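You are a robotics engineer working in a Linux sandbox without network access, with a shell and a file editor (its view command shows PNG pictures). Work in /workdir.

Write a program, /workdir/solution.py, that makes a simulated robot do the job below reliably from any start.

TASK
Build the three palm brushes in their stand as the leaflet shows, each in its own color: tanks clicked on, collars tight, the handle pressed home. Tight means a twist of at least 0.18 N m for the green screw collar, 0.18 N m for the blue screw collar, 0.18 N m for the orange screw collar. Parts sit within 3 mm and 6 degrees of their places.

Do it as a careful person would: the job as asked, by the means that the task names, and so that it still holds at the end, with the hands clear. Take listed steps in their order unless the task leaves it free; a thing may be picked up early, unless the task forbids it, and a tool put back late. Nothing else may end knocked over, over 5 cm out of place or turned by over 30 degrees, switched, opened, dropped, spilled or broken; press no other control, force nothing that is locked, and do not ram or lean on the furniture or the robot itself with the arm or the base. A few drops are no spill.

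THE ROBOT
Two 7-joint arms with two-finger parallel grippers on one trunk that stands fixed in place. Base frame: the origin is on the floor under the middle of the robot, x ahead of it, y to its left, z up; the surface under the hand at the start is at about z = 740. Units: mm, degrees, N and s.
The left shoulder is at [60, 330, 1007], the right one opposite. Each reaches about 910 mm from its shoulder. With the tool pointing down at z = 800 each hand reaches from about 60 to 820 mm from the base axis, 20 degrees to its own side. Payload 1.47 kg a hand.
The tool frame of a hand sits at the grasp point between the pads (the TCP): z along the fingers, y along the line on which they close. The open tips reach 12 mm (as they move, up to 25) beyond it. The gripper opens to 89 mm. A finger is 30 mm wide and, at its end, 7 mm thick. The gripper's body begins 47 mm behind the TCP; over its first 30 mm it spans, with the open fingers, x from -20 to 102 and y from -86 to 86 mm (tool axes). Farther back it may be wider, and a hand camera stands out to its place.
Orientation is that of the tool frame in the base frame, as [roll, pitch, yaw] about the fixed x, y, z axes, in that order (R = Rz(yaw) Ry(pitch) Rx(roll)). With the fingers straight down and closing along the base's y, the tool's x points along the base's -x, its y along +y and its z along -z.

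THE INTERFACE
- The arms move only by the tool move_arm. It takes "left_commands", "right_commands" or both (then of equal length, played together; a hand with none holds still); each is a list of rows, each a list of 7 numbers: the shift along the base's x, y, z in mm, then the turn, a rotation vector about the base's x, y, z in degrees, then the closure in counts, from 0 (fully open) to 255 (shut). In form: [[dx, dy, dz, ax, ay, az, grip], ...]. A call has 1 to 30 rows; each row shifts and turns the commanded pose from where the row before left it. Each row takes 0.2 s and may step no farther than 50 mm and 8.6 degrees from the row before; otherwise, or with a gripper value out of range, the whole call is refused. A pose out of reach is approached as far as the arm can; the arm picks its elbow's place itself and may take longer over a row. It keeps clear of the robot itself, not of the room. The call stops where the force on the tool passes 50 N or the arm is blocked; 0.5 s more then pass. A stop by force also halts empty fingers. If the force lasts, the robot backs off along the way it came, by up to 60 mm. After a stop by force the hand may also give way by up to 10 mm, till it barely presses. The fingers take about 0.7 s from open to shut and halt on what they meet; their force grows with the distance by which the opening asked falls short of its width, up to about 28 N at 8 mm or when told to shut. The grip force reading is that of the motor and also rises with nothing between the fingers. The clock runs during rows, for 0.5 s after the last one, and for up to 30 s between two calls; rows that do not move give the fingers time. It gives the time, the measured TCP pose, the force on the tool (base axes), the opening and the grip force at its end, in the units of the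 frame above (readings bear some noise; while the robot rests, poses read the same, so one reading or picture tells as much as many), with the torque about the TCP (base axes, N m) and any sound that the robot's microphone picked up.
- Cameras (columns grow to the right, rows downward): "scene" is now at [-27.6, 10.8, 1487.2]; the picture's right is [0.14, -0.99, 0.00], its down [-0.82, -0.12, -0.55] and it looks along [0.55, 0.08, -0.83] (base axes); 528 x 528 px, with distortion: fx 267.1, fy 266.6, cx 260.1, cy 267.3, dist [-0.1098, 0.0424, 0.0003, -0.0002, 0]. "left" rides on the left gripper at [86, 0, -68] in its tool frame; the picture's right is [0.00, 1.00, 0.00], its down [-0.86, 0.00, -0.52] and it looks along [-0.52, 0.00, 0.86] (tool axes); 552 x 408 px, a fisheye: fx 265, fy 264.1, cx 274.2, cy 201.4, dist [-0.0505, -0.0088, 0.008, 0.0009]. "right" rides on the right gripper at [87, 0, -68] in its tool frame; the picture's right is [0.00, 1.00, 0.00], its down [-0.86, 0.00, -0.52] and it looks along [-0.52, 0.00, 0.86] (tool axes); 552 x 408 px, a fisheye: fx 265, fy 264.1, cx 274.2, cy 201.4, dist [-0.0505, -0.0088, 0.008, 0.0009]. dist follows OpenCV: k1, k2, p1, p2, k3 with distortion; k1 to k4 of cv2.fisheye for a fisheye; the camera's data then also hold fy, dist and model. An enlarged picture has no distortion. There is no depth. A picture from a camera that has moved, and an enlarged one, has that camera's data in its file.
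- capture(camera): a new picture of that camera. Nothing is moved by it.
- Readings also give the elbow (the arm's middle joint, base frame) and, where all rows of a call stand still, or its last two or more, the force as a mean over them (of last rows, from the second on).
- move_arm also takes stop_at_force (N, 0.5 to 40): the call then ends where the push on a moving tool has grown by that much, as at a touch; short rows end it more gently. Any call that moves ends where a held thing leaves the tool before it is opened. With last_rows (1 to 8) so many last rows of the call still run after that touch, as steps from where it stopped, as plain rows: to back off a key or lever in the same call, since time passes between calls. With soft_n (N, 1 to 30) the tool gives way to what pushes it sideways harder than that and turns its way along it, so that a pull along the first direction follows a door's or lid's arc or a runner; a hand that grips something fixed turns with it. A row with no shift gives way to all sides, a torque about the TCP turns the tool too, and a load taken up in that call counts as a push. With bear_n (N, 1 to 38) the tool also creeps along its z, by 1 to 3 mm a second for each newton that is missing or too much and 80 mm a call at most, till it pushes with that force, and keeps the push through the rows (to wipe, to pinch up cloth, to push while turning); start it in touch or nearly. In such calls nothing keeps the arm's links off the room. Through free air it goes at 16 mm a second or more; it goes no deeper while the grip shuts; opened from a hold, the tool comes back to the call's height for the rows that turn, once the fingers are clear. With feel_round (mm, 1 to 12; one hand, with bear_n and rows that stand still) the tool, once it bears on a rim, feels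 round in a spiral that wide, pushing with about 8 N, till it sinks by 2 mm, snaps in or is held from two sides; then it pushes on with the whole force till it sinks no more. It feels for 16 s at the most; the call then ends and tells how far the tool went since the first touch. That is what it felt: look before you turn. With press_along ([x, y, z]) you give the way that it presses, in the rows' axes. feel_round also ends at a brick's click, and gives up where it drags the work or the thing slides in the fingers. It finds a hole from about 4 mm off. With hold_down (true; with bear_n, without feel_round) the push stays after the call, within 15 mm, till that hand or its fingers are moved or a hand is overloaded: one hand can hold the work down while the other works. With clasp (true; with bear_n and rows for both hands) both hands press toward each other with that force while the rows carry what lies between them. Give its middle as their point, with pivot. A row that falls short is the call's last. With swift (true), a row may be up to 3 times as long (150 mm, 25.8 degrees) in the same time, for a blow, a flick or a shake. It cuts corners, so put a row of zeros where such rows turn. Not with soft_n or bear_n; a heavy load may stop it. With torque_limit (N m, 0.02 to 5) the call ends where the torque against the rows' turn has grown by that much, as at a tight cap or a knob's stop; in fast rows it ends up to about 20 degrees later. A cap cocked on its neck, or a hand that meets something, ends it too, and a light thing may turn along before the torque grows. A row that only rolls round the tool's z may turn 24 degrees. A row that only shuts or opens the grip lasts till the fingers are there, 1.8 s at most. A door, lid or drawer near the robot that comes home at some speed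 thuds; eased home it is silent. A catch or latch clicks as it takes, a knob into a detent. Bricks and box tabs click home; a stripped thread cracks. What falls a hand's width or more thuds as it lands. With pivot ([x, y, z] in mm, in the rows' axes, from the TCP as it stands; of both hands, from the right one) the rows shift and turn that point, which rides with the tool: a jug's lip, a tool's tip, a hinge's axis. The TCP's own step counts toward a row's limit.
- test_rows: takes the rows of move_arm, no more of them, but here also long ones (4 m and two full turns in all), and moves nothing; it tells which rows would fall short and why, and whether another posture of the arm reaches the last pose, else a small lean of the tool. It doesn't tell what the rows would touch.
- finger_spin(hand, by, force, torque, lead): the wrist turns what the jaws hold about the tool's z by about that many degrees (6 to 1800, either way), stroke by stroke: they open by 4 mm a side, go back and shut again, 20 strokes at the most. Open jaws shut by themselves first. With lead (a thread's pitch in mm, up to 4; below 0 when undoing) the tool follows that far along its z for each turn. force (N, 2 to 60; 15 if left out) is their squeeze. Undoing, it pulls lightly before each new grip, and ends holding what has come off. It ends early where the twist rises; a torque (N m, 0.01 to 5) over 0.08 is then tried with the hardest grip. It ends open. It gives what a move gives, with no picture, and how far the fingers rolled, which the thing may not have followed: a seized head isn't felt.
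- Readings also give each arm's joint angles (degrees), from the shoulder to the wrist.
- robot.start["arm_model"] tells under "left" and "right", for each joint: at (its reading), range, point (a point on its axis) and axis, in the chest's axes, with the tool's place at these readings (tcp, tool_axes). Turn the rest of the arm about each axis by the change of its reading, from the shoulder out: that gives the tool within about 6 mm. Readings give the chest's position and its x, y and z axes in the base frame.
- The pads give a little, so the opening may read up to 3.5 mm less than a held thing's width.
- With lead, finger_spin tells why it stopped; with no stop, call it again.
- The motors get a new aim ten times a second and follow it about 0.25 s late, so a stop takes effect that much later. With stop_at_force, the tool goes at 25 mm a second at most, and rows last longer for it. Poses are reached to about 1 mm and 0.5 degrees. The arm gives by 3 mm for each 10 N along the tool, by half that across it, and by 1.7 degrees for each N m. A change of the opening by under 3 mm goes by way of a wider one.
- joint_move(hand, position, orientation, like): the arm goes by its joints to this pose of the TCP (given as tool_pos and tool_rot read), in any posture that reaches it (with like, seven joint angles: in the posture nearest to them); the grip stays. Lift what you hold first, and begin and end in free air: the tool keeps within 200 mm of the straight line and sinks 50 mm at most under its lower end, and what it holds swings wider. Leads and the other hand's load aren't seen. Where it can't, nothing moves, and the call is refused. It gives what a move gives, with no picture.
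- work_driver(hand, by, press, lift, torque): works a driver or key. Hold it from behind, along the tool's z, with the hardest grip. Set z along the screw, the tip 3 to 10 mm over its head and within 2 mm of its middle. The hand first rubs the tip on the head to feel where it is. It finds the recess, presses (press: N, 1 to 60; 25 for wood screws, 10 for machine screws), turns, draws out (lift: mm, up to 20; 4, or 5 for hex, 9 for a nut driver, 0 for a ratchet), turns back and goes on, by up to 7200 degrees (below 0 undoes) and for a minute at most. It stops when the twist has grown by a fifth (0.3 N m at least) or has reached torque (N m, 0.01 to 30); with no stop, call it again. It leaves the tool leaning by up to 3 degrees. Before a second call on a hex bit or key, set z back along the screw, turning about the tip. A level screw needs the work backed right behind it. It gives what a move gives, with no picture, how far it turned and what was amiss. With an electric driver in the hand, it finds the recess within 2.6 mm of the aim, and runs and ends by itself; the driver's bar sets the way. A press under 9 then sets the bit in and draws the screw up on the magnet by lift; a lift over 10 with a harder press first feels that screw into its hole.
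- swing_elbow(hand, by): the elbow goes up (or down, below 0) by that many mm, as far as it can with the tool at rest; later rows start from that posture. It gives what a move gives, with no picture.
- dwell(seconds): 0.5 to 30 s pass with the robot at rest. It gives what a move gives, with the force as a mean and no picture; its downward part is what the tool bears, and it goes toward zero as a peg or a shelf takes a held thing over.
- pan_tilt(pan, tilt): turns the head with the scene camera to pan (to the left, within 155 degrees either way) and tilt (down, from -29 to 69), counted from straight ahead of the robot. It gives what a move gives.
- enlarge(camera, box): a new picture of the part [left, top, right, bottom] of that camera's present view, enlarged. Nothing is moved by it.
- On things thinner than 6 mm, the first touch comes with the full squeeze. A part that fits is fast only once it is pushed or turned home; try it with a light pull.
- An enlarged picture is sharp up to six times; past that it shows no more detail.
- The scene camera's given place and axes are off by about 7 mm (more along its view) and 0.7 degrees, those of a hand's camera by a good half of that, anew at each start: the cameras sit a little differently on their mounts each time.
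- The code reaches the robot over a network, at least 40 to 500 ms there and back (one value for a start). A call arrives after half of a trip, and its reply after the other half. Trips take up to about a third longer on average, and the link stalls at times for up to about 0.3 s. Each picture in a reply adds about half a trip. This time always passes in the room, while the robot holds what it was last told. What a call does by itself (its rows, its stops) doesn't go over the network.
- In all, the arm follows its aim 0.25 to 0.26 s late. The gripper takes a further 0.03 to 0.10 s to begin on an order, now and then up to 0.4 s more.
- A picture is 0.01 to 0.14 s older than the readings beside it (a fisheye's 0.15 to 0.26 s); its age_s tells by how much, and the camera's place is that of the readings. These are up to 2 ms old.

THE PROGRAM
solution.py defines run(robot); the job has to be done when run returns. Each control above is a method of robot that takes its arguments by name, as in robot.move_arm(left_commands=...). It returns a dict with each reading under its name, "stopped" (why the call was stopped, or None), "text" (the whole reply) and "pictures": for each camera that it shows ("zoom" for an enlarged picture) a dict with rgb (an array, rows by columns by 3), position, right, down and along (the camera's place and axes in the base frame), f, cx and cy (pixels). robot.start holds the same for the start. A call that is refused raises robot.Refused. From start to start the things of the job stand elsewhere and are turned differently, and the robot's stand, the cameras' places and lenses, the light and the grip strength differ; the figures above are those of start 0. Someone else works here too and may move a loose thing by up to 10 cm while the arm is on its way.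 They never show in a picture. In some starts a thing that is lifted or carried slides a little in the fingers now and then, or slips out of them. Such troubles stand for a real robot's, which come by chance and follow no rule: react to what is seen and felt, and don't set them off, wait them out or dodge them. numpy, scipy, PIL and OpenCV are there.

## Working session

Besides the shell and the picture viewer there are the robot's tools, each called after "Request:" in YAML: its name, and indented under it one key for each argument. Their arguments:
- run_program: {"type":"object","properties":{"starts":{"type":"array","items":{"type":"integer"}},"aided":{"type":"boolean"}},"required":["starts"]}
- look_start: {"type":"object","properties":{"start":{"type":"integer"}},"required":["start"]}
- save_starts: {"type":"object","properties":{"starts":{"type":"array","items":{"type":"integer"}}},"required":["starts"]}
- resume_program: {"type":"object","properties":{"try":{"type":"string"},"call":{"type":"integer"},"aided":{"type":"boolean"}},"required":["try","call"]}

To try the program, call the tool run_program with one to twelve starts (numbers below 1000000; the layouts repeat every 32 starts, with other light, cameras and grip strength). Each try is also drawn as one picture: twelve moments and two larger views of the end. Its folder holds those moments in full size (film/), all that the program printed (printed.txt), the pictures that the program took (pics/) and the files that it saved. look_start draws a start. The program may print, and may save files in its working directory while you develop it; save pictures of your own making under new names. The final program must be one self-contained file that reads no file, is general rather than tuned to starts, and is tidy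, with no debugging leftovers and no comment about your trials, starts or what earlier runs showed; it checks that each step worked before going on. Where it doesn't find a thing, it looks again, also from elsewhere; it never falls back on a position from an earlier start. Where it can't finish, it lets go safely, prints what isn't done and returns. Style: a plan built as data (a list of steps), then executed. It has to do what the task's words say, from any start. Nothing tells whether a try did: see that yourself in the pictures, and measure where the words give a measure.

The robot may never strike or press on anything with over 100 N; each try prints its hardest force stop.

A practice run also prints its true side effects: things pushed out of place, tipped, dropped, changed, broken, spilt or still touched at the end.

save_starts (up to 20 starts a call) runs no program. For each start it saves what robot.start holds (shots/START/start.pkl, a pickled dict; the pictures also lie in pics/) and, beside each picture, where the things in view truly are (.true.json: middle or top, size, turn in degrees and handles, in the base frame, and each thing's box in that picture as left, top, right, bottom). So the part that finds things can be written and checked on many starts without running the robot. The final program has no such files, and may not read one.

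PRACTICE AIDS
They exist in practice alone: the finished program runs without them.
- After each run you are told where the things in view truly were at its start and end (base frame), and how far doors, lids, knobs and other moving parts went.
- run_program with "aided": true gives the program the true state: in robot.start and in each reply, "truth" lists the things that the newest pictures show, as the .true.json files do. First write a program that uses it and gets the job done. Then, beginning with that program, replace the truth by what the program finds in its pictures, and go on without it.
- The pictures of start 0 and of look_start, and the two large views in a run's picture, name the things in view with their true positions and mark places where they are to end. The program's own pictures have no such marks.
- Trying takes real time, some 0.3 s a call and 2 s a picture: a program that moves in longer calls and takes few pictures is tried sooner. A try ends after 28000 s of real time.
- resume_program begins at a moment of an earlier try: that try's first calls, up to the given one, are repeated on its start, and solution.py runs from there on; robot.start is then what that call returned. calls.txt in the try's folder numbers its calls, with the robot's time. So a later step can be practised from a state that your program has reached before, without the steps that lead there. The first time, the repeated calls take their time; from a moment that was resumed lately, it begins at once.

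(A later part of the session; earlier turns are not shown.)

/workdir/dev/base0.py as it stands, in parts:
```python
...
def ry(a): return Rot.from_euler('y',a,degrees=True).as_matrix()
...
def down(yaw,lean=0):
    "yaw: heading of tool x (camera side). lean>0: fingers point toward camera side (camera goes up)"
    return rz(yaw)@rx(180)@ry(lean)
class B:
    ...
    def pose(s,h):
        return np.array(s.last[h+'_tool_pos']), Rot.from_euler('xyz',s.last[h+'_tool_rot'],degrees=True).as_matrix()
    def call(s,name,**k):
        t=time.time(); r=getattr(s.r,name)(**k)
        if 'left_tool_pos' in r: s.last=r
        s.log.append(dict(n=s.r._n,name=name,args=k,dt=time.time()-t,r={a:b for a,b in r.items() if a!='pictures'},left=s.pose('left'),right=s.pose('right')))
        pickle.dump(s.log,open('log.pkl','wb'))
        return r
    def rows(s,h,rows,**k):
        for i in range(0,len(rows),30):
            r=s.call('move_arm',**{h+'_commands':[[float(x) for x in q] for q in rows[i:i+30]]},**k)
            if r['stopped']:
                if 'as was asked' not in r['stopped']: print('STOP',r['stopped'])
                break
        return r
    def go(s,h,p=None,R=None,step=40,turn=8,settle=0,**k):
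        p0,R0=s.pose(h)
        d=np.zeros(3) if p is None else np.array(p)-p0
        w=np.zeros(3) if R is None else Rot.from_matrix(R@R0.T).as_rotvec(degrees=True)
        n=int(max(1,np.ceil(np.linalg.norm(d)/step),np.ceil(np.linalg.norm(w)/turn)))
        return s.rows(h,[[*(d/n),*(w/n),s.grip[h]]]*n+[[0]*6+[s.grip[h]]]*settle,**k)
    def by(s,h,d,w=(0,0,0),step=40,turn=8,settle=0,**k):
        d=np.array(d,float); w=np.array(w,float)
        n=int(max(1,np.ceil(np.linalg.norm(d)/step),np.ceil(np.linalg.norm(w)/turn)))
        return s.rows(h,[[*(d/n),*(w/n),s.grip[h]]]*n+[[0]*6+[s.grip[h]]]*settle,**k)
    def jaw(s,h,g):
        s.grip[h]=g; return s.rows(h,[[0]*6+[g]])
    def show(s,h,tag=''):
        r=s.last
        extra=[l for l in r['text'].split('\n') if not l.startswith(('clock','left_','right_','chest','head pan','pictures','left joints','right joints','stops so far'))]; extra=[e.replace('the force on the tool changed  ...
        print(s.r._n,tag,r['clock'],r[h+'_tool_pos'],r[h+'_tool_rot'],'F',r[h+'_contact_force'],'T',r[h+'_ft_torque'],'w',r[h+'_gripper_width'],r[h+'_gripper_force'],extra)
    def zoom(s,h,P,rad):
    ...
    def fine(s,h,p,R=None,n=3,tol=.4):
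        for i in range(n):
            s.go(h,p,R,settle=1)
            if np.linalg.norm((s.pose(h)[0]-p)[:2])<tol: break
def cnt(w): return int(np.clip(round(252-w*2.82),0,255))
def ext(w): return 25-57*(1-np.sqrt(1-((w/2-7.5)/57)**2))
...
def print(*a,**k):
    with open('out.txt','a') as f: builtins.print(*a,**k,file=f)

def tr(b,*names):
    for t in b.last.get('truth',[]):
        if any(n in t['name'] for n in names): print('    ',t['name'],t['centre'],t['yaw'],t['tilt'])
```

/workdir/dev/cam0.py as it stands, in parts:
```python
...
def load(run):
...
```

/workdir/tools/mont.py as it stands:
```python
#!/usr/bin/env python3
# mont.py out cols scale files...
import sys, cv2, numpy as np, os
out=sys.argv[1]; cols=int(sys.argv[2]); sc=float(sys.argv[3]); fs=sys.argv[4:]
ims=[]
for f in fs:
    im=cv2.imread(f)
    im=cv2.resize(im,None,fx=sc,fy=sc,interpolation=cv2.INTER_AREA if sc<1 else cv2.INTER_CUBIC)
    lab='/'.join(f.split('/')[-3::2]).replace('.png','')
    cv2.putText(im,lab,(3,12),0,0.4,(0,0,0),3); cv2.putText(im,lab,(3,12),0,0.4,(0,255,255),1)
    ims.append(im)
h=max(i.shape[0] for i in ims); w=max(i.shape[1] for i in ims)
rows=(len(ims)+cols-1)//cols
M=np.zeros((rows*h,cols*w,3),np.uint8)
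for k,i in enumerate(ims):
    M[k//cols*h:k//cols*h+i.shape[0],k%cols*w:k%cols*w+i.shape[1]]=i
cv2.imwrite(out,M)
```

```bash
cd /workdir; cat runs/008_start0/out.txt | sed -E 's/, / /g' | cut -c1-400;  ls runs/008_start0/pics | tail -12; tail -32 runs/008_start0/calls.txt | head -5; tools/mont.py tmp/m.png 3 0.8 $(ls runs/008_start0/pics/*zoom.png| tail -5)
```

```text
10 pre 253.9 [678.0 -127.7 867.1] [-179.6 -15.1 175.2] F [-0.1 -0.1 0.0] T [0.03 0.01 -0.01] w 63.9 0.1 ['right hand out of reach approached as far as the arm can: row 1 (row 1: the arm is stretched; short by 29.0 mm and 5.0 degrees)']
11 grip 255.1 [678.3 -127.6 867.3] [-179.6 -15.0 175.1] F [-0.1 0.7 0.3] T [-0.01 -0.01 -0.03] w 0.2 22.6 []
     green brush head [558.0 131.0 780.0] 95.0 0
     green push button [559.0 131.0 849.0] 86.0 0
     green soap tank [558.0 131.0 816.0] 0.0 0
     green screw collar [679.0 -128.0 759.0] -55.0 28
15  262.2 [553.8 132.1 930.3] [-179.8 0.0 90.2] F [-0.1 0.1 -0.7] T [0.03 0.0 -0.01] w 0.2 22.8 []
19 down 267.3 [558.6 131.3 881.8] [-180.0 -0.3 90.1] F [0.0 0.2 0.1] T [-0.01 0.0 0.03] w 0.2 21.8 ["stopped in row 7 (right hand): force; the commanded pose now lies on the row's line as far along as the tool got"]
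     green brush head [558.0 132.0 780.0] 95.0 0
     green push button [560.0 131.0 849.0] 86.0 0
     green soap tank [559.0 132.0 816.0] 0.0 0
     green screw collar [679.0 -128.0 759.0] -55.0 28
20 spin 269.4 [558.7 131.2 881.8] [-180.0 -0.4 90.1] F [0.1 0.0 -0.6] T [0.01 -0.02 0.0] w 0.2 22.7 ['fingers rolled: 0.0' 'strokes: 0' 'stopped: the jaws are shut and hold nothing']
     green brush head [559.0 132.0 780.0] 95.0 0
     green push button [560.0 131.0 849.0] 86.0 0
     green soap tank [559.0 132.0 816.0] 0.0 0
     green screw collar [679.0 -128.0 759.0] -55.0 28
25  274.2 [556.4 124.0 998.4] [-178.1 -0.3 93.6] F [-0.5 0.3 0.6] T [-0.02 0.0 0.0] w 88.8 0.1 ['right hand out of reach approached as far as the arm can: row 1 (row 1: the arm is stretched; short by 6.0 mm and 4.0 degrees)']
27  279.6 [471.4 -239.4 1022.6] [-179.9 -30.0 -60.1] F [0.3 0.0 0.0] T [0.01 0.0 0.0] w 88.8 0.1 []
29  282.4 [492.7 -326.1 1042.8] [-180.0 -10.2 -0.1] F [-0.1 -0.8 -0.1] T [0.02 0.02 0.01] w 88.8 0.0 []
208_zoom.json
208_zoom.png
216_zoom.json
216_zoom.png
221_zoom.json
221_zoom.png
224_zoom.json
224_zoom.png
226_zoom.json
226_zoom.png
159 239.8 s move_arm
160 239.9 s enlarge
161 241.0 s move_arm
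162 244.1 s move_arm
163 246.9 s move_arm
```

View /workdir/tmp/m.png

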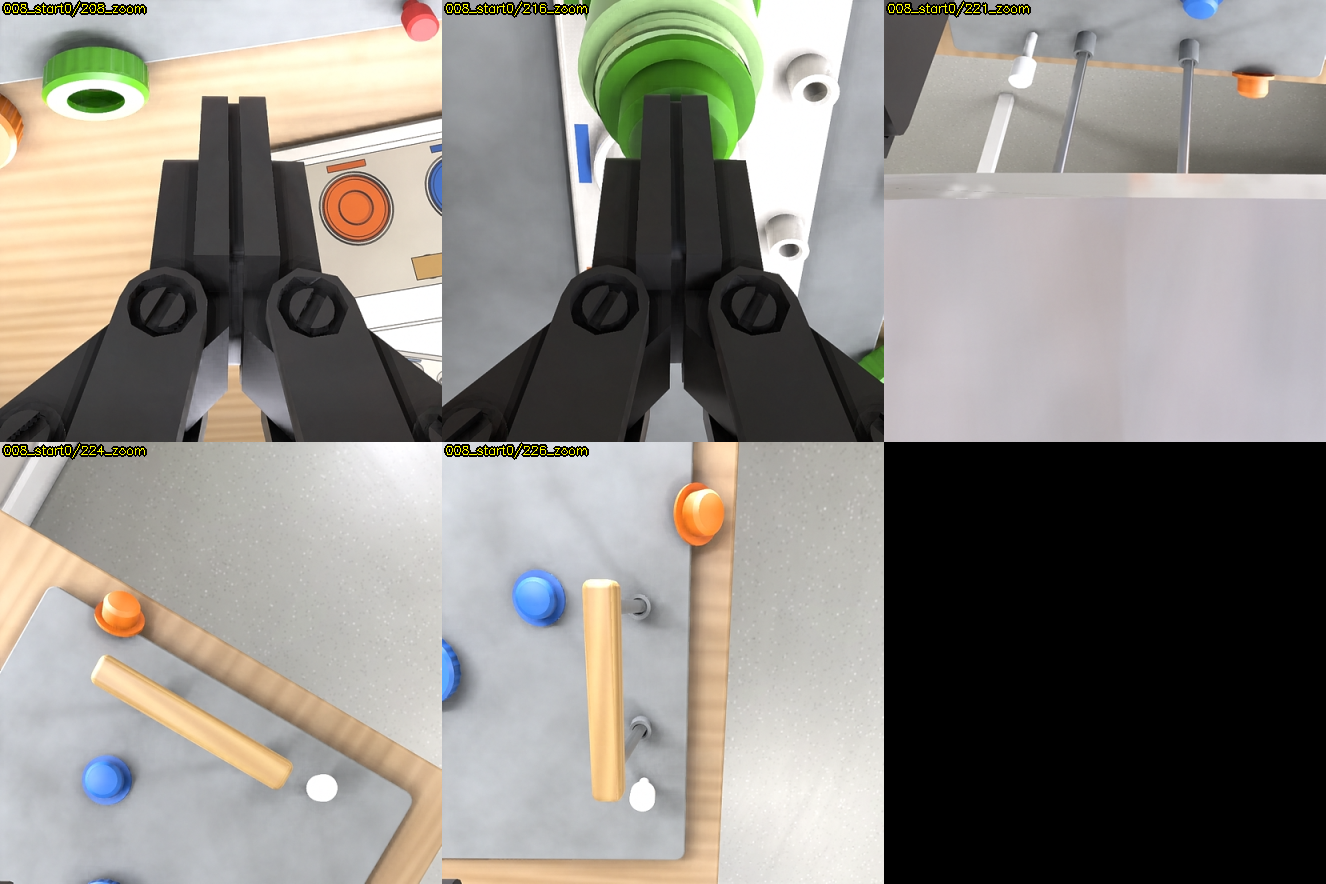

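```bash
cd /workdir; cat dev/base0.py > solution.py; cat >> solution.py <<'EOF'
def run(robot):
    b=B(robot); h='right'
    S=np.array([558.3,131,762])
    a=ry(29)@[0,0,1]; c=np.array([679,-128,759.])
    R=down(0); b.go(h,[679,-128,900],R); b.jaw(h,cnt(64))
    g=np.array([679,-128,752+2+ext(51)+.6]); b.fine(h,g+[0,0,30],R); b.fine(h,g,R); b.show(h,'pre'); b.jaw(h,255); b.show(h,'grip'); b.by(h,[0,0,100]); 
    b.zoom(h,b.pose(h)[0]-[0,0,18],38); tr(b,'green sc')
    cl=R.T@(c-g); R=down(0,29); t=np.array([600,-170,760.]); g=t-R@cl
    b.go(h,g+[0,0,50],R); b.go(h,g+[0,0,12],R); tr(b,'green sc'); b.by(h,[0,0,-14],step=2,stop_at_force=3); b.show(h,'set'); tr(b,'green sc'); b.jaw(h,cnt(64)); b.by(h,[0,0,40]); tr(b,'green sc')
    c=np.array([t['centre'] for t in b.last['truth'] if 'green sc' in t['name']][0])
    R=down(0); g=c+[0,0,-8+4+ext(51)]; b.go(h,g+[0,0,30],R); b.fine(h,g+[0,0,15],R); b.fine(h,g,R); b.jaw(h,255); b.show(h,'grip'); b.by(h,[0,0,150]);
    b.zoom(h,b.pose(h)[0]-[0,0,18],38)
    b.go(h,[*S[:2],930],down(90),settle=1); tr(b,'green sc'); b.show(h)
    z=840-8+4+ext(51)
    b.fine(h,[*S[:2],z+32],down(90)); b.by(h,[0,0,-34],step=2,stop_at_force=5); b.show(h,'down'); tr(b,'green')
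    r=b.call('finger_spin',hand=h,by=1080,lead=3,torque=0.25); b.show(h,'spin'); b.zoom(h,b.pose(h)[0]-[0,0,18],38); b.call('dwell',seconds=.5); tr(b,'green')
EOF
```

```text
(no output)
```

Request:
resume_program:
  try: "runs/007_start0"
  call: 161
  aided: true

```text
start 0: the program ran to its end; ended at 345 s after 34 calls; force stops 0; side effects: none; picture: runs/009_start0/film.png
truly, at the start (base frame, mm): green brush head middle [538.0, 224.0, 770.0], turned 96.0 degrees; soap valve middle [378.0, 51.0, 763.0], turned -29.0 degrees; soap plunger middle [434.0, -307.0, 772.0], turned 177.0 degrees; green push button middle [396.0, -193.0, 761.0], turned 85.0 degrees; blue brush head middle [603.0, 371.0, 770.0], turned 65.0 degrees; soap valve middle [664.0, 25.0, 763.0], turned 57.0 degrees; soap plunger middle [437.0, -243.0, 772.0], turned 21.0 degrees; blue push button middle [567.0, -236.0, 761.0], turned 171.0 degrees; orange brush head middle [428.0, 190.0, 770.0], turned 26.0 degrees; soap valve middle [417.0, -147.0, 763.0], turned -32.0 degrees; soap plunger middle [432.0, 3.0, 772.0], turned -56.0 degrees; orange push button middle [618.0, -347.0, 757.0], turned 52.0 degrees; green soap tank middle [387.0, 423.0, 776.0], turned 48.0 degrees; green screw collar middle [679.0, -128.0, 759.0], turned -55.0 degrees; blue soap tank middle [444.0, 498.0, 764.0], turned 130.0 degrees; blue screw collar middle [520.0, -150.0, 760.0], turned -90.0 degrees
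truly, at the end (base frame, mm): green brush head middle [558.0, 130.0, 780.0], turned 30.0 degrees; soap valve middle [378.0, 51.0, 763.0], turned -29.0 degrees; green push button middle [558.0, 130.0, 849.0], turned 20.0 degrees; blue brush head middle [603.0, 371.0, 770.0], turned 65.0 degrees; soap valve middle [664.0, 25.0, 763.0], turned 57.0 degrees; blue push button middle [567.0, -236.0, 761.0], turned 171.0 degrees; orange brush head middle [428.0, 190.0, 770.0], turned 26.0 degrees; soap plunger middle [432.0, 3.0, 772.0], turned -56.0 degrees; green soap tank middle [558.0, 130.0, 816.0], turned -65.0 degrees; green screw collar middle [558.0, 130.0, 842.0], turned 40.0 degrees; blue soap tank middle [444.0, 498.0, 764.0], turned 130.0 degrees; blue screw collar middle [520.0, -150.0, 760.0], turned -90.0 degrees; orange soap tank middle [523.0, 314.0, 776.0], turned 136.0 degrees; orange screw collar middle [703.0, -206.0, 748.0], turned 173.0 degrees; brush stand middle [570.0, 45.0, 764.0], turned -90.0 degrees; brush parts board middle [520.0, 45.0, 758.0], turned -90.0 degrees
```

```bash
cd /workdir; cat runs/009_start0/out.txt | sed -E 's/, / /g' | cut -c1-400;  tail -3 runs/009_start0/calls.txt; tools/mont.py tmp/m.png 3 0.7 $(ls runs/009_start0/pics/*zoom.png| tail -3)
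```

```text
9 pre 250.5 [678.3 -128.1 775.9] [179.7 0.1 0.0] F [0.0 0.4 -0.2] T [-0.04 0.01 0.0] w 64.2 0.0 []
10 grip 251.9 [678.3 -127.9 776.1] [179.7 0.1 0.0] F [0.3 -0.3 0.0] T [0.03 0.01 -0.01] w 50.6 27.7 []
     green screw collar [680.0 -127.0 861.0] -55.0 28
     green screw collar [602.0 -171.0 773.0] -51.0 1
15 set 257.9 [591.3 -171.6 779.4] [-180.0 -29.3 0.3] F [-0.5 -0.2 1.9] T [-0.03 0.01 -0.05] w 50.6 28.1 ["stopped in row 6 (right hand): force; the commanded pose now lies on the row's line as far along as the tool got"]
     green screw collar [601.0 -171.0 765.0] -51.0 1
     green screw collar [601.0 -172.0 760.0] -51.0 0
25 grip 269.1 [600.6 -172.5 778.3] [179.7 0.4 -0.1] F [0.0 -0.2 -0.9] T [0.01 0.02 -0.02] w 50.8 27.7 []
     green screw collar [559.0 132.0 911.0] 39.0 1
28  273.9 [558.7 131.2 929.0] [-180.0 -0.3 89.7] F [-0.4 0.0 0.2] T [0.0 0.0 -0.02] w 50.8 27.9 []
32 down 280.5 [557.4 131.5 868.0] [179.8 0.0 89.6] F [-0.4 0.1 0.4] T [-0.01 -0.01 0.01] w 50.8 27.7 ["stopped in row 16 (right hand): force; the commanded pose now lies on the row's line as far along as the tool got"]
     green brush head [558.0 132.0 780.0] 95.0 0
     green push button [559.0 131.0 849.0] 86.0 0
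     green soap tank [558.0 132.0 816.0] 0.0 0
     green screw collar [557.0 132.0 850.0] 39.0 0
33 spin 343.7 [556.9 130.5 865.8] [-179.1 0.5 -91.0] F [-0.3 0.1 -0.1] T [0.03 0.02 0.01] w 74.8 0.0 ['fingers rolled: 1080.0' 'strokes: 7']
     green brush head [558.0 130.0 780.0] 30.0 0
     green push button [558.0 130.0 849.0] 20.0 0
     green soap tank [558.0 130.0 816.0] -65.0 0
     green screw collar [558.0 130.0 842.0] 40.0 0
193 343.7 s finger_spin
194 343.8 s enlarge
195 344.9 s dwell
```

View /workdir/tmp/m.png

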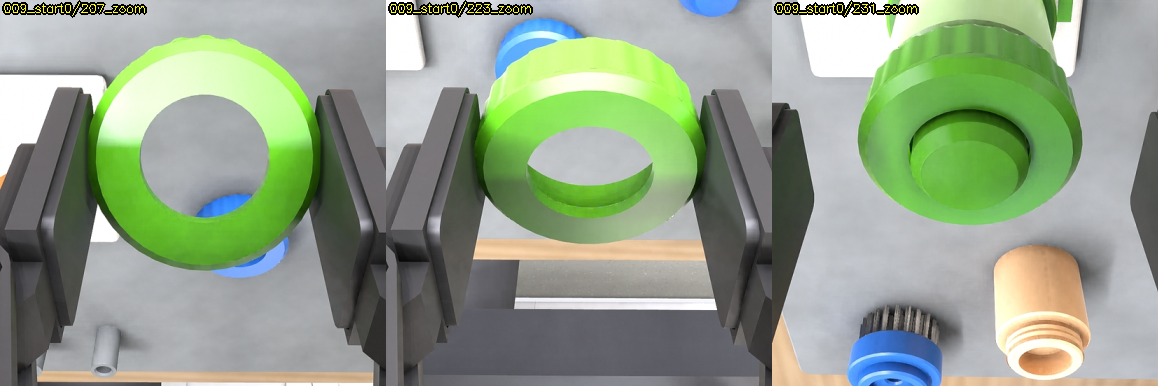

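```bash
cd /workdir; python3 -c "
import pickle
for r in ('007','008','009'):
    L=pickle.load(open(f'runs/{r}_start0/log.pkl','rb')); print(r,sum(l['dt'] for l in L),[(l['name'],round(l['dt'])) for l in L if l['dt']>6])
print([t for t in L[-1]['r']['truth'] if 'brush stand' in t['name'] or 'board' in t['name']])
"
cat dev/base0.py > solution.py; cat >> solution.py <<'EOF'
def run(robot):
    b=B(robot); h='right'
    b.go(h,[558,130.3,842-8+3+ext(51)+6],down(-90)); b.by(h,[0,0,0],[0,0,180]); b.jaw(h,cnt(60))
    b.fine(h,[558,130.3,842-8+3+ext(51)],down(90)); b.jaw(h,255); b.show(h,'grip')
    for f in (5,15,25,35):
        b.rows(h,[[0]*6+[255]]*6,bear_n=f); b.show(h,f'bear {f}')
        b.rows(h,[[0,0,0,0,0,-2,255]]*12,bear_n=f,torque_limit=.4); b.show(h,f'turn {f}'); tr(b,'green sc','green soap','stand')
    b.call('dwell',seconds=.5); b.show(h)
EOF
```

```text
007 389.9882164001465 [('move_arm', 7), ('move_arm', 7), ('move_arm', 7), ('move_arm', 6), ('move_arm', 8), ('move_arm', 7), ('move_arm', 8), ('move_arm', 6), ('move_arm', 7), ('move_arm', 9), ('move_arm', 6), ('move_arm', 9), ('move_arm', 8), ('move_arm', 8), ('move_arm', 10)]
008 51.685229539871216 [('finger_spin', 6)]
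009 247.12307834625244 [('move_arm', 6), ('move_arm', 9), ('finger_spin', 184)]
[]
```

Request:
resume_program:
  try: "runs/009_start0"
  call: 195
  aided: true

```text
start 0: the program ran to its end; ended at 374 s after 14 calls; force stops 0; side effects: brush head green is still touched; brush tank green is still touched; brush collar green is still touched; picture: runs/010_start0/film.png
truly, at the start (base frame, mm): green brush head middle [538.0, 224.0, 770.0], turned 96.0 degrees; soap valve middle [378.0, 51.0, 763.0], turned -29.0 degrees; soap plunger middle [434.0, -307.0, 772.0], turned 177.0 degrees; green push button middle [396.0, -193.0, 761.0], turned 85.0 degrees; blue brush head middle [603.0, 371.0, 770.0], turned 65.0 degrees; soap valve middle [664.0, 25.0, 763.0], turned 57.0 degrees; soap plunger middle [437.0, -243.0, 772.0], turned 21.0 degrees; blue push button middle [567.0, -236.0, 761.0], turned 171.0 degrees; orange brush head middle [428.0, 190.0, 770.0], turned 26.0 degrees; soap valve middle [417.0, -147.0, 763.0], turned -32.0 degrees; soap plunger middle [432.0, 3.0, 772.0], turned -56.0 degrees; orange push button middle [618.0, -347.0, 757.0], turned 52.0 degrees; green soap tank middle [387.0, 423.0, 776.0], turned 48.0 degrees; green screw collar middle [679.0, -128.0, 759.0], turned -55.0 degrees; blue soap tank middle [444.0, 498.0, 764.0], turned 130.0 degrees; blue screw collar middle [520.0, -150.0, 760.0], turned -90.0 degrees
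truly, at the end (base frame, mm): green brush head middle [559.0, 132.0, 780.0], turned 23.0 degrees; soap valve middle [378.0, 51.0, 763.0], turned -29.0 degrees; soap plunger middle [434.0, -307.0, 772.0], turned 177.0 degrees; green push button middle [559.0, 131.0, 849.0], turned 13.0 degrees; blue brush head middle [603.0, 371.0, 770.0], turned 65.0 degrees; soap valve middle [664.0, 25.0, 763.0], turned 57.0 degrees; blue push button middle [567.0, -236.0, 761.0], turned 171.0 degrees; orange brush head middle [428.0, 190.0, 770.0], turned 26.0 degrees; soap plunger middle [432.0, 3.0, 772.0], turned -56.0 degrees; green soap tank middle [559.0, 132.0, 816.0], turned -73.0 degrees; green screw collar middle [559.0, 132.0, 842.0], turned -41.0 degrees; blue soap tank middle [444.0, 498.0, 764.0], turned 130.0 degrees; blue screw collar middle [520.0, -150.0, 760.0], turned -90.0 degrees; orange soap tank middle [523.0, 314.0, 776.0], turned 136.0 degrees; orange screw collar middle [703.0, -206.0, 748.0], turned 173.0 degrees; carrying handle middle [521.0, -299.0, 817.0], turned 0.0 degrees
```

```bash
cd /workdir; cat runs/010_start0/out.txt | sed -E 's/, / /g' | cut -c1-400
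```

```text
6 grip 354.4 [557.9 130.3 860.2] [-179.8 -0.1 89.8] F [-0.2 -0.9 2.2] T [-0.02 0.0 -0.01] w 50.9 27.4 []
7 bear 5 356.1 [558.0 130.5 860.1] [-179.8 -0.1 89.8] F [-0.7 -1.4 3.7] T [-0.02 0.07 -0.01] w 50.9 27.5 []
8 turn 5 359.1 [558.6 130.9 860.3] [-179.8 -0.3 66.0] F [-0.8 0.2 4.9] T [0.03 0.07 0.01] w 50.9 27.7 []
     green soap tank [559.0 131.0 816.0] -67.0 0
     green screw collar [559.0 131.0 842.0] 16.0 0
9 bear 15 360.8 [559.6 131.8 859.7] [179.9 -0.6 65.9] F [-2.0 -1.1 14.6] T [-0.02 0.1 0.02] w 50.9 27.7 []
10 turn 15 363.8 [560.1 132.0 858.8] [-179.9 -0.6 42.1] F [-1.7 -2.2 13.9] T [-0.07 -0.04 0.0] w 50.4 27.1 []
     green soap tank [560.0 132.0 816.0] -68.0 1
     green screw collar [560.0 132.0 842.0] -6.0 1
11 bear 25 365.6 [561.6 132.4 854.7] [-179.8 -1.1 41.9] F [-2.8 -2.2 24.4] T [-0.01 0.15 0.0] w 49.8 26.8 ['heard: pop']
12 turn 25 368.5 [561.8 133.0 849.6] [-179.5 -1.3 17.8] F [-0.9 -2.8 20.7] T [-0.05 -0.01 0.02] w 49.8 25.7 []
     green soap tank [560.0 132.0 816.0] -69.0 1
     green screw collar [560.0 133.0 841.0] -27.0 1
13 bear 35 370.3 [562.8 133.6 833.3] [-179.4 -1.4 17.7] F [-1.1 -2.2 25.1] T [-0.09 0.08 -0.01] w 49.8 25.5 []
STOP stopped in row 8 (right hand): the torque grew by the amount asked; the commanded pose is now the measured one
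14 turn 35 372.5 [563.8 132.2 815.8] [-179.8 -0.8 4.5] F [-0.8 -1.5 4.5] T [-0.21 0.17 -0.03] w 46.5 27.0 ['stopped in row 8 (right hand): the torque grew by the amount asked; the commanded pose is now the measured one']
     green soap tank [559.0 132.0 816.0] -73.0 0
     green screw collar [559.0 132.0 842.0] -40.0 0
15  373.6 [563.9 132.2 815.7] [-179.8 -0.9 4.5] F [-2.5 -0.4 3.5] T [-0.12 0.05 0.02] w 46.5 26.9 []
```

```bash
cd /workdir; cat >> dev/base0.py <<'EOF'
def ys(b,*names):
    return [(t['centre'][2],t['yaw'],t['tilt']) for n in names for t in b.last.get('truth',[]) if n in t['name']]
EOF
cat dev/base0.py > solution.py; cat >> solution.py <<'EOF'
def run(robot):
    b=B(robot); h='right'
    b.go(h,[558,130.3,842-8+3+ext(51)+6],down(-90)); b.by(h,[0,0,0],[0,0,240],turn=20); b.jaw(h,cnt(60))
    b.fine(h,[558,130.8,842-8+3+ext(51)],down(150)); b.jaw(h,255); b.show(h,'grip')
    last=None
    for i in range(8):
        b.rows(h,[[0,0,0,0,0,-5,255]]*4,bear_n=4,torque_limit=.25); b.show(h,'turn'); y=ys(b,'green sc','green soap'); print(y)
        if b.last['stopped'] or (last and abs(y[1][1]-last[1][1])>12): break
        last=y
    for f in (8,12,16):
        b.rows(h,[[0]*6+[255]]*3+[[0,0,0,0,0,-2,255]]*10,bear_n=f,torque_limit=.3); b.show(h,f'turn {f}'); print(ys(b,'green sc','green soap'))
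    b.call('dwell',seconds=.5); b.show(h)
    for t in b.last['truth'][-2:]: print(t)
EOF
```

```text
(no output)
```

Request:
resume_program:
  try: "runs/009_start0"
  call: 195
  aided: true

```text
start 0: the program ran to its end; ended at 374 s after 17 calls; force stops 0; side effects: brush collar green is still touched; picture: runs/011_start0/film.png
truly, at the start (base frame, mm): green brush head middle [538.0, 224.0, 770.0], turned 96.0 degrees; soap valve middle [378.0, 51.0, 763.0], turned -29.0 degrees; soap plunger middle [434.0, -307.0, 772.0], turned 177.0 degrees; green push button middle [396.0, -193.0, 761.0], turned 85.0 degrees; blue brush head middle [603.0, 371.0, 770.0], turned 65.0 degrees; soap valve middle [664.0, 25.0, 763.0], turned 57.0 degrees; soap plunger middle [437.0, -243.0, 772.0], turned 21.0 degrees; blue push button middle [567.0, -236.0, 761.0], turned 171.0 degrees; orange brush head middle [428.0, 190.0, 770.0], turned 26.0 degrees; soap valve middle [417.0, -147.0, 763.0], turned -32.0 degrees; soap plunger middle [432.0, 3.0, 772.0], turned -56.0 degrees; orange push button middle [618.0, -347.0, 757.0], turned 52.0 degrees; green soap tank middle [387.0, 423.0, 776.0], turned 48.0 degrees; green screw collar middle [679.0, -128.0, 759.0], turned -55.0 degrees; blue soap tank middle [444.0, 498.0, 764.0], turned 130.0 degrees; blue screw collar middle [520.0, -150.0, 760.0], turned -90.0 degrees
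truly, at the end (base frame, mm): green brush head middle [559.0, 132.0, 780.0], turned 8.0 degrees; soap valve middle [378.0, 51.0, 763.0], turned -29.0 degrees; green push button middle [559.0, 132.0, 849.0], turned -2.0 degrees; blue brush head middle [603.0, 371.0, 770.0], turned 65.0 degrees; soap valve middle [664.0, 25.0, 763.0], turned 57.0 degrees; orange brush head middle [428.0, 190.0, 770.0], turned 26.0 degrees; soap plunger middle [432.0, 3.0, 772.0], turned -56.0 degrees; green soap tank middle [559.0, 132.0, 816.0], turned -88.0 degrees; green screw collar middle [559.0, 132.0, 840.0], turned 179.0 degrees; blue soap tank middle [444.0, 498.0, 764.0], turned 130.0 degrees; blue screw collar middle [520.0, -150.0, 760.0], turned -90.0 degrees; orange soap tank middle [523.0, 314.0, 776.0], turned 136.0 degrees; orange screw collar middle [703.0, -206.0, 748.0], turned 173.0 degrees; brush stand middle [570.0, 45.0, 764.0], turned -90.0 degrees; brush parts board middle [520.0, 45.0, 758.0], turned -90.0 degrees; palm brush leaflet middle [826.0, 151.0, 873.0], turned -85.0 degrees
```

```bash
cd /workdir; cat runs/011_start0/out.txt | sed -E 's/, / /g' | cut -c1-400
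```

```text
6 grip 352.2 [558.2 131.1 859.5] [-179.9 0.1 150.1] F [-0.8 0.0 -0.1] T [-0.01 -0.04 -0.05] w 50.0 27.9 []
7 turn 353.5 [558.6 131.4 859.3] [179.8 0.1 130.1] F [0.1 0.3 3.6] T [-0.02 0.01 0.0] w 50.0 27.6 []
[(842.0 19.0 0) (816.0 -73.0 0)]
8 turn 354.9 [558.5 131.4 859.1] [179.8 0.0 110.2] F [-0.2 0.2 3.5] T [-0.08 0.04 0.02] w 50.0 27.7 []
[(842.0 -1.0 0) (816.0 -74.0 0)]
9 turn 356.4 [558.3 131.4 859.0] [179.8 -0.1 90.1] F [0.1 -0.4 4.3] T [-0.1 -0.03 0.01] w 50.0 27.7 []
[(842.0 -21.0 0) (816.0 -76.0 0)]
10 turn 357.7 [558.5 131.7 858.9] [179.9 -0.1 70.1] F [0.5 0.7 4.8] T [-0.06 -0.04 0.02] w 50.0 27.7 []
[(841.0 -41.0 0) (816.0 -78.0 0)]
11 turn 359.1 [558.9 131.3 858.8] [-179.8 0.0 50.4] F [0.7 -0.4 4.3] T [-0.06 -0.03 0.06] w 50.0 28.2 []
[(841.0 -61.0 0) (816.0 -82.0 0)]
12 turn 360.4 [558.4 131.0 858.5] [-179.9 -0.1 30.1] F [0.1 -1.0 4.3] T [-0.1 0.02 0.07] w 50.0 28.4 []
[(841.0 -81.0 0) (816.0 -84.0 0)]
13 turn 361.8 [558.2 130.9 858.4] [-179.8 -0.2 10.4] F [0.4 -1.4 3.3] T [-0.08 0.03 0.02] w 50.0 27.8 []
[(841.0 -101.0 0) (816.0 -86.0 0)]
14 turn 363.1 [558.2 131.0 858.3] [-179.8 -0.2 -9.9] F [1.0 -1.0 3.9] T [-0.08 0.02 0.01] w 50.0 27.6 []
[(841.0 -121.0 0) (816.0 -86.0 0)]
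15 turn 8 366.3 [558.7 131.7 858.4] [-179.8 0.0 -29.8] F [0.0 -1.8 7.4] T [-0.15 0.14 0.02] w 50.0 27.2 []
[(841.0 -141.0 0) (816.0 -87.0 0)]
16 turn 12 369.4 [558.7 131.5 858.2] [-179.6 0.1 -49.5] F [-1.8 -2.9 11.4] T [-0.19 0.21 0.04] w 50.0 28.2 []
[(840.0 -161.0 0) (816.0 -87.0 0)]
17 turn 16 372.6 [559.2 131.9 857.4] [-179.5 0.4 -69.6] F [-3.7 -4.1 15.7] T [-0.2 0.34 0.04] w 50.0 27.8 []
[(840.0 179.0 0) (816.0 -88.0 0)]
18  373.7 [559.2 131.9 857.4] [-179.5 0.4 -69.6] F [-5.0 -2.9 16.4] T [-0.17 0.33 0.02] w 50.0 28.1 []
{'name': 'brush stand' 'centre': [570.0 45.0 764.0] 'size': [260.0 108.0 24.0] 'yaw': -90.0 'tilt': 0 'foot_top_z': [752.0 776.0]}
{'name': 'brush parts board' 'centre': [520.0 45.0 758.0] 'size': [770.0 310.0 36.0] 'yaw': -90.0 'tilt': 0 'foot_top_z': [740.0 776.0]}
```

```bash
cd /workdir; cat dev/base0.py > solution.py; cat >> solution.py <<'EOF'
def run(robot):
    b=B(robot); h='right'
    b.grip[h]=cnt(60); z=842
    for k in range(4):
        b.by(h,[0,0,0],[0,0,240],turn=24)
        b.fine(h,[558,131,z-8+3+ext(51)],down(150)); b.jaw(h,255); b.show(h,'grip')
        for i in range(2):
            b.rows(h,[[0,0,-.2,0,0,-23.9,255]]*5,torque_limit=.2); b.show(h,'turn'); y=ys(b,'green sc','green soap'); print(y)
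        z=y[0][0]
        b.jaw(h,cnt(60))
    b.by(h,[0,0,0],[0,0,200],turn=24)
    b.fine(h,[558,131,z-8+3+ext(51)],down(110)); b.jaw(h,255); b.show(h,'grip')
    for f in (4,8,12,16):
        b.rows(h,[[0]*6+[255]]*3+[[0,0,0,0,0,-3,255]]*10,bear_n=f,torque_limit=.3); b.show(h,f'turn {f}'); print(ys(b,'green sc','green soap'))
    b.call('dwell',seconds=.5); b.show(h)
    for t in b.last['truth'][-2:]: print(t)
EOF
```

```text
(no output)
```

Request:
resume_program:
  try: "runs/009_start0"
  call: 195
  aided: true

```text
start 0: the program ran to its end; ended at 404 s after 36 calls; force stops 0; side effects: brush collar green is still touched; picture: runs/012_start0/film.png
truly, at the start (base frame, mm): green brush head middle [538.0, 224.0, 770.0], turned 96.0 degrees; soap valve middle [378.0, 51.0, 763.0], turned -29.0 degrees; soap plunger middle [434.0, -307.0, 772.0], turned 177.0 degrees; green push button middle [396.0, -193.0, 761.0], turned 85.0 degrees; blue brush head middle [603.0, 371.0, 770.0], turned 65.0 degrees; soap valve middle [664.0, 25.0, 763.0], turned 57.0 degrees; soap plunger middle [437.0, -243.0, 772.0], turned 21.0 degrees; blue push button middle [567.0, -236.0, 761.0], turned 171.0 degrees; orange brush head middle [428.0, 190.0, 770.0], turned 26.0 degrees; soap valve middle [417.0, -147.0, 763.0], turned -32.0 degrees; soap plunger middle [432.0, 3.0, 772.0], turned -56.0 degrees; orange push button middle [618.0, -347.0, 757.0], turned 52.0 degrees; green soap tank middle [387.0, 423.0, 776.0], turned 48.0 degrees; green screw collar middle [679.0, -128.0, 759.0], turned -55.0 degrees; blue soap tank middle [444.0, 498.0, 764.0], turned 130.0 degrees; blue screw collar middle [520.0, -150.0, 760.0], turned -90.0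 degrees
truly, at the end (base frame, mm): green brush head middle [559.0, 132.0, 780.0], turned -86.0 degrees; soap valve middle [378.0, 51.0, 763.0], turned -29.0 degrees; soap plunger middle [434.0, -307.0, 772.0], turned 177.0 degrees; green push button middle [560.0, 132.0, 849.0], turned -96.0 degrees; blue brush head middle [603.0, 371.0, 770.0], turned 65.0 degrees; soap valve middle [664.0, 25.0, 763.0], turned 57.0 degrees; blue push button middle [567.0, -236.0, 761.0], turned 171.0 degrees; orange brush head middle [428.0, 190.0, 770.0], turned 26.0 degrees; soap plunger middle [432.0, 3.0, 772.0], turned -56.0 degrees; green soap tank middle [559.0, 132.0, 816.0], turned 179.0 degrees; green screw collar middle [560.0, 132.0, 840.0], turned 42.0 degrees; blue soap tank middle [444.0, 498.0, 764.0], turned 130.0 degrees; blue screw collar middle [520.0, -150.0, 760.0], turned -90.0 degrees; orange soap tank middle [523.0, 314.0, 776.0], turned 136.0 degrees; orange screw collar middle [703.0, -206.0, 748.0], turned 173.0 degrees; brush stand middle [570.0, 45.0, 764.0], turned -90.0 degrees
```

```bash
cd /workdir; cat runs/012_start0/out.txt | sed -E 's/, / /g' | cut -c1-400
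```

```text
5 grip 351.0 [558.2 130.7 858.9] [-180.0 0.0 150.0] F [-0.2 0.3 -0.2] T [0.05 0.0 -0.01] w 50.5 27.7 []
6 turn 352.6 [558.1 130.8 858.9] [-179.9 0.0 30.2] F [0.2 -1.1 2.0] T [-0.02 -0.06 0.02] w 50.5 27.3 []
[(842.0 -80.0 0) (816.0 175.0 0)]
7 turn 354.1 [557.9 130.3 858.7] [-179.8 0.2 -89.2] F [1.1 -0.3 2.8] T [-0.05 -0.07 0.01] w 50.5 27.4 []
[(842.0 160.0 0) (816.0 72.0 0)]
12 grip 361.2 [557.7 131.8 859.1] [-179.6 -0.1 150.3] F [0.3 1.2 1.3] T [-0.01 -0.01 -0.02] w 50.8 27.6 []
13 turn 362.8 [557.8 131.3 859.2] [-179.7 0.0 30.5] F [0.0 -0.4 2.6] T [-0.01 0.01 0.02] w 50.8 28.0 []
[(842.0 40.0 0) (816.0 -47.0 0)]
14 turn 364.4 [558.4 131.1 858.6] [-179.8 0.0 -89.1] F [-1.0 -2.2 4.4] T [-0.06 0.07 0.09] w 50.8 27.8 []
[(841.0 -80.0 0) (816.0 -99.0 0)]
18 grip 370.4 [557.9 131.2 858.8] [-179.5 -0.1 149.5] F [-0.2 0.6 -0.3] T [0.02 -0.05 0.01] w 50.7 27.1 []
19 turn 371.9 [558.5 130.8 858.9] [-179.5 -0.1 29.8] F [-0.3 0.1 1.4] T [0.0 -0.03 0.04] w 50.7 27.8 []
[(841.0 161.0 0) (816.0 142.0 0)]
20 turn 373.5 [558.9 131.3 858.5] [-179.6 0.0 -89.5] F [0.2 0.8 4.7] T [0.08 0.01 0.02] w 50.7 27.7 []
[(841.0 42.0 0) (816.0 58.0 0)]
26 grip 381.4 [558.1 131.7 858.2] [-179.9 0.0 150.2] F [1.1 -0.4 -0.4] T [-0.01 -0.02 0.01] w 50.6 27.7 []
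27 turn 382.9 [557.6 130.7 858.3] [179.8 0.1 30.5] F [0.2 0.9 1.5] T [-0.04 0.06 -0.03] w 50.6 27.5 []
[(841.0 -78.0 0) (816.0 -61.0 0)]
28 turn 384.5 [557.8 130.3 858.1] [-179.9 0.1 -88.9] F [0.5 0.1 2.1] T [0.01 -0.03 -0.01] w 50.6 27.7 []
[(841.0 163.0 0) (816.0 -174.0 0)]
32 grip 390.4 [558.1 131.3 858.6] [-179.9 0.1 110.0] F [0.0 0.0 -0.7] T [-0.02 -0.01 0.02] w 50.9 27.1 []
33 turn 4 393.6 [558.5 132.1 858.5] [179.9 -0.2 80.1] F [-0.3 -1.3 4.0] T [-0.05 0.02 -0.02] w 50.9 28.0 []
[(841.0 132.0 0) (816.0 -179.0 0)]
34 turn 8 396.7 [559.0 132.5 858.2] [-180.0 -0.2 50.0] F [-0.8 -1.3 7.8] T [-0.04 0.01 0.03] w 50.9 27.7 []
[(840.0 102.0 0) (816.0 -180.0 0)]
35 turn 12 399.9 [559.6 132.1 857.7] [-179.9 -0.4 20.0] F [-3.0 -2.9 12.4] T [-0.17 0.05 0.03] w 50.9 28.5 []
[(840.0 72.0 1) (816.0 180.0 1)]
36 turn 16 403.0 [559.7 132.3 856.9] [-179.4 -0.4 -10.0] F [-2.9 -3.8 16.7] T [-0.24 0.08 0.07] w 50.9 27.7 []
[(840.0 42.0 0) (816.0 179.0 0)]
37  404.1 [559.7 132.4 856.9] [-179.4 -0.3 -10.0] F [-2.1 -3.5 15.4] T [-0.19 0.03 0.01] w 50.9 28.3 []
{'name': 'brush stand' 'centre': [570.0 45.0 764.0] 'size': [260.0 108.0 24.0] 'yaw': -90.0 'tilt': 0 'foot_top_z': [752.0 776.0]}
{'name': 'brush parts board' 'centre': [520.0 45.0 758.0] 'size': [770.0 310.0 36.0] 'yaw': -90.0 'tilt': 0 'foot_top_z': [740.0 776.0]}
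```

```bash
cd /workdir
cat dev/base0.py > solution.py; cat >> solution.py <<'EOF'
def run(robot):
    b=B(robot); h='right'
    b.grip[h]=cnt(60); z=842; done=False; last=None
    for k in range(4):
        b.go(h,None,down(30),turn=24); b.go(h,None,down(150),turn=24) if 0 else None
EOF
cat dev/base0.py > solution.py; cat >> solution.py <<'EOF'
def run(robot):
    b=B(robot); h='right'
    b.grip[h]=cnt(60); z=842; done=False; last=None
    def regrip(yaw):
        b.jaw(h,cnt(60)); b.by(h,[0,0,0],[0,0,yaw-b.last['right_tool_rot'][2]],turn=23)
        b.fine(h,[558,131,z-8+3+ext(51)],down(yaw)); b.jaw(h,255); b.show(h,'grip')
    for k in range(4):
        regrip(150)
        for i in range(3):
            b.rows(h,[[0]*6+[255]]*(3 if i==0 else 0)+[[0,0,0,0,0,-20,255]]*4,bear_n=5,torque_limit=.2); b.show(h,'turn'); y=ys(b,'green sc','green soap'); print(y)
            done=b.last['stopped'] or (last and (last[1][1]-y[1][1]+10)%360>50); last=y
            if done: break
        z=y[0][0]
        if done: break
    regrip(150)
    for f in (4,8,12,16):
        b.rows(h,[[0]*6+[255]]*3+[[0,0,0,0,0,-3,255]]*10+[[0]*6+[255]]*3,bear_n=f,torque_limit=.3); b.show(h,f'turn {f}'); print(ys(b,'green sc','green soap'))
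        if b.last['stopped']: break
    b.call('dwell',seconds=.5); b.show(h)
    for t in b.last['truth'][-2:]: print(t)
EOF
```

```text
(no output)
```

Request:
resume_program:
  try: "runs/009_start0"
  call: 195
  aided: true

```text
start 0: the program ran to its end; ended at 403 s after 33 calls; force stops 0; side effects: brush collar green is still touched; picture: runs/013_start0/film.png
truly, at the start (base frame, mm): green brush head middle [538.0, 224.0, 770.0], turned 96.0 degrees; soap valve middle [378.0, 51.0, 763.0], turned -29.0 degrees; soap plunger middle [434.0, -307.0, 772.0], turned 177.0 degrees; green push button middle [396.0, -193.0, 761.0], turned 85.0 degrees; blue brush head middle [603.0, 371.0, 770.0], turned 65.0 degrees; soap valve middle [664.0, 25.0, 763.0], turned 57.0 degrees; soap plunger middle [437.0, -243.0, 772.0], turned 21.0 degrees; blue push button middle [567.0, -236.0, 761.0], turned 171.0 degrees; orange brush head middle [428.0, 190.0, 770.0], turned 26.0 degrees; soap valve middle [417.0, -147.0, 763.0], turned -32.0 degrees; soap plunger middle [432.0, 3.0, 772.0], turned -56.0 degrees; orange push button middle [618.0, -347.0, 757.0], turned 52.0 degrees; green soap tank middle [387.0, 423.0, 776.0], turned 48.0 degrees; green screw collar middle [679.0, -128.0, 759.0], turned -55.0 degrees; blue soap tank middle [444.0, 498.0, 764.0], turned 130.0 degrees; blue screw collar middle [520.0, -150.0, 760.0], turned -90.0 degrees
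truly, at the end (base frame, mm): green brush head middle [559.0, 133.0, 780.0], turned 169.0 degrees; soap valve middle [378.0, 51.0, 763.0], turned -29.0 degrees; soap plunger middle [434.0, -307.0, 772.0], turned 177.0 degrees; green push button middle [559.0, 133.0, 849.0], turned 138.0 degrees; blue brush head middle [603.0, 371.0, 770.0], turned 65.0 degrees; soap valve middle [664.0, 25.0, 763.0], turned 57.0 degrees; blue push button middle [567.0, -236.0, 761.0], turned 171.0 degrees; orange brush head middle [428.0, 190.0, 770.0], turned 26.0 degrees; soap plunger middle [432.0, 3.0, 772.0], turned -56.0 degrees; orange push button middle [618.0, -348.0, 757.0], turned 53.0 degrees; green soap tank middle [559.0, 133.0, 816.0], turned 54.0 degrees; green screw collar middle [559.0, 133.0, 838.0], turned 79.0 degrees; blue soap tank middle [444.0, 498.0, 764.0], turned 130.0 degrees; blue screw collar middle [520.0, -150.0, 760.0], turned -90.0 degrees; orange soap tank middle [523.0, 314.0, 776.0], turned 136.0 degrees; orange screw collar middle [703.0, -206.0, 748.0], turned 173.0 degrees
```

```bash
cd /workdir; cat $(ls -d runs/* | tail -1)/out.txt | sed -E 's/, / /g' | cut -c1-400
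```

```text
5 grip 351.0 [557.9 131.3 858.7] [-179.8 0.0 149.7] F [-0.5 0.1 -0.2] T [0.04 0.01 -0.01] w 50.5 27.7 []
6 turn 353.0 [558.1 131.6 857.9] [179.9 -0.3 70.1] F [0.2 -0.7 4.3] T [-0.11 0.04 0.01] w 50.5 27.9 []
[(841.0 -40.0 0) (816.0 -67.0 0)]
7 turn 354.3 [558.5 131.7 857.3] [-179.7 -0.1 -10.0] F [-0.3 -1.0 4.5] T [-0.11 0.04 0.02] w 50.5 27.1 []
[(841.0 -121.0 0) (816.0 -69.0 0)]
8 turn 355.7 [557.9 131.0 856.6] [-179.7 0.2 -90.1] F [-0.4 -0.9 3.8] T [-0.11 0.04 0.0] w 50.5 27.4 []
[(840.0 159.0 0) (816.0 -70.0 0)]
13 grip 362.8 [558.3 131.2 857.4] [-180.0 0.3 150.1] F [-0.2 -0.6 -0.6] T [0.01 0.0 0.01] w 50.8 27.9 []
14 turn 364.8 [558.4 131.5 856.6] [-179.8 0.1 70.2] F [-1.2 -2.5 4.0] T [-0.05 0.05 0.04] w 50.8 27.7 []
[(839.0 79.0 0) (816.0 -71.0 0)]
15 turn 366.1 [558.5 131.8 856.1] [-179.9 0.4 -9.7] F [-0.6 -0.4 3.2] T [-0.07 -0.01 0.03] w 50.8 27.7 []
[(839.0 -1.0 1) (816.0 -72.0 0)]
16 turn 367.6 [559.0 132.0 855.4] [-179.6 0.4 -90.0] F [0.5 -0.9 5.0] T [-0.08 0.06 0.06] w 50.8 27.9 []
[(838.0 -81.0 0) (816.0 -111.0 0)]
22 grip 376.2 [557.4 131.5 855.4] [179.8 0.0 149.8] F [0.9 0.1 2.6] T [0.01 -0.01 -0.01] w 50.9 27.3 []
23 turn 378.1 [558.5 131.5 855.5] [179.7 -0.3 69.8] F [0.0 -1.7 4.2] T [-0.08 0.01 0.03] w 50.9 27.0 []
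[(838.0 -161.0 0) (816.0 169.0 0)]
29 grip 385.2 [558.0 130.6 854.2] [179.9 -0.1 150.1] F [-0.5 -0.5 -0.3] T [0.0 0.01 0.03] w 50.3 27.6 []
30 turn 4 388.9 [558.1 131.7 854.2] [179.6 -0.2 119.9] F [1.4 -0.3 3.9] T [-0.11 -0.02 0.0] w 50.3 28.0 []
[(838.0 169.0 0) (816.0 139.0 0)]
31 turn 8 392.7 [558.9 132.4 854.1] [179.9 -0.5 90.0] F [-0.6 -1.2 6.8] T [-0.08 0.05 0.0] w 50.3 27.5 []
[(838.0 139.0 0) (816.0 110.0 0)]
32 turn 12 396.9 [558.9 133.2 854.0] [179.7 -0.7 60.3] F [-1.5 -1.5 11.9] T [-0.01 0.1 0.04] w 50.3 28.0 []
[(838.0 109.0 0) (816.0 83.0 0)]
33 turn 16 401.4 [559.4 133.4 853.6] [179.8 -1.0 30.2] F [-3.0 -2.8 14.2] T [-0.05 0.05 0.03] w 50.3 27.5 []
[(838.0 79.0 1) (816.0 54.0 1)]
34  402.5 [559.6 133.4 853.6] [179.8 -1.1 30.2] F [-2.3 -2.4 14.9] T [-0.03 0.02 0.01] w 50.3 28.0 []
{'name': 'brush stand' 'centre': [570.0 45.0 764.0] 'size': [260.0 108.0 24.0] 'yaw': -90.0 'tilt': 0 'foot_top_z': [752.0 776.0]}
{'name': 'brush parts board' 'centre': [520.0 45.0 758.0] 'size': [770.0 310.0 36.0] 'yaw': -90.0 'tilt': 0 'foot_top_z': [740.0 776.0]}
```

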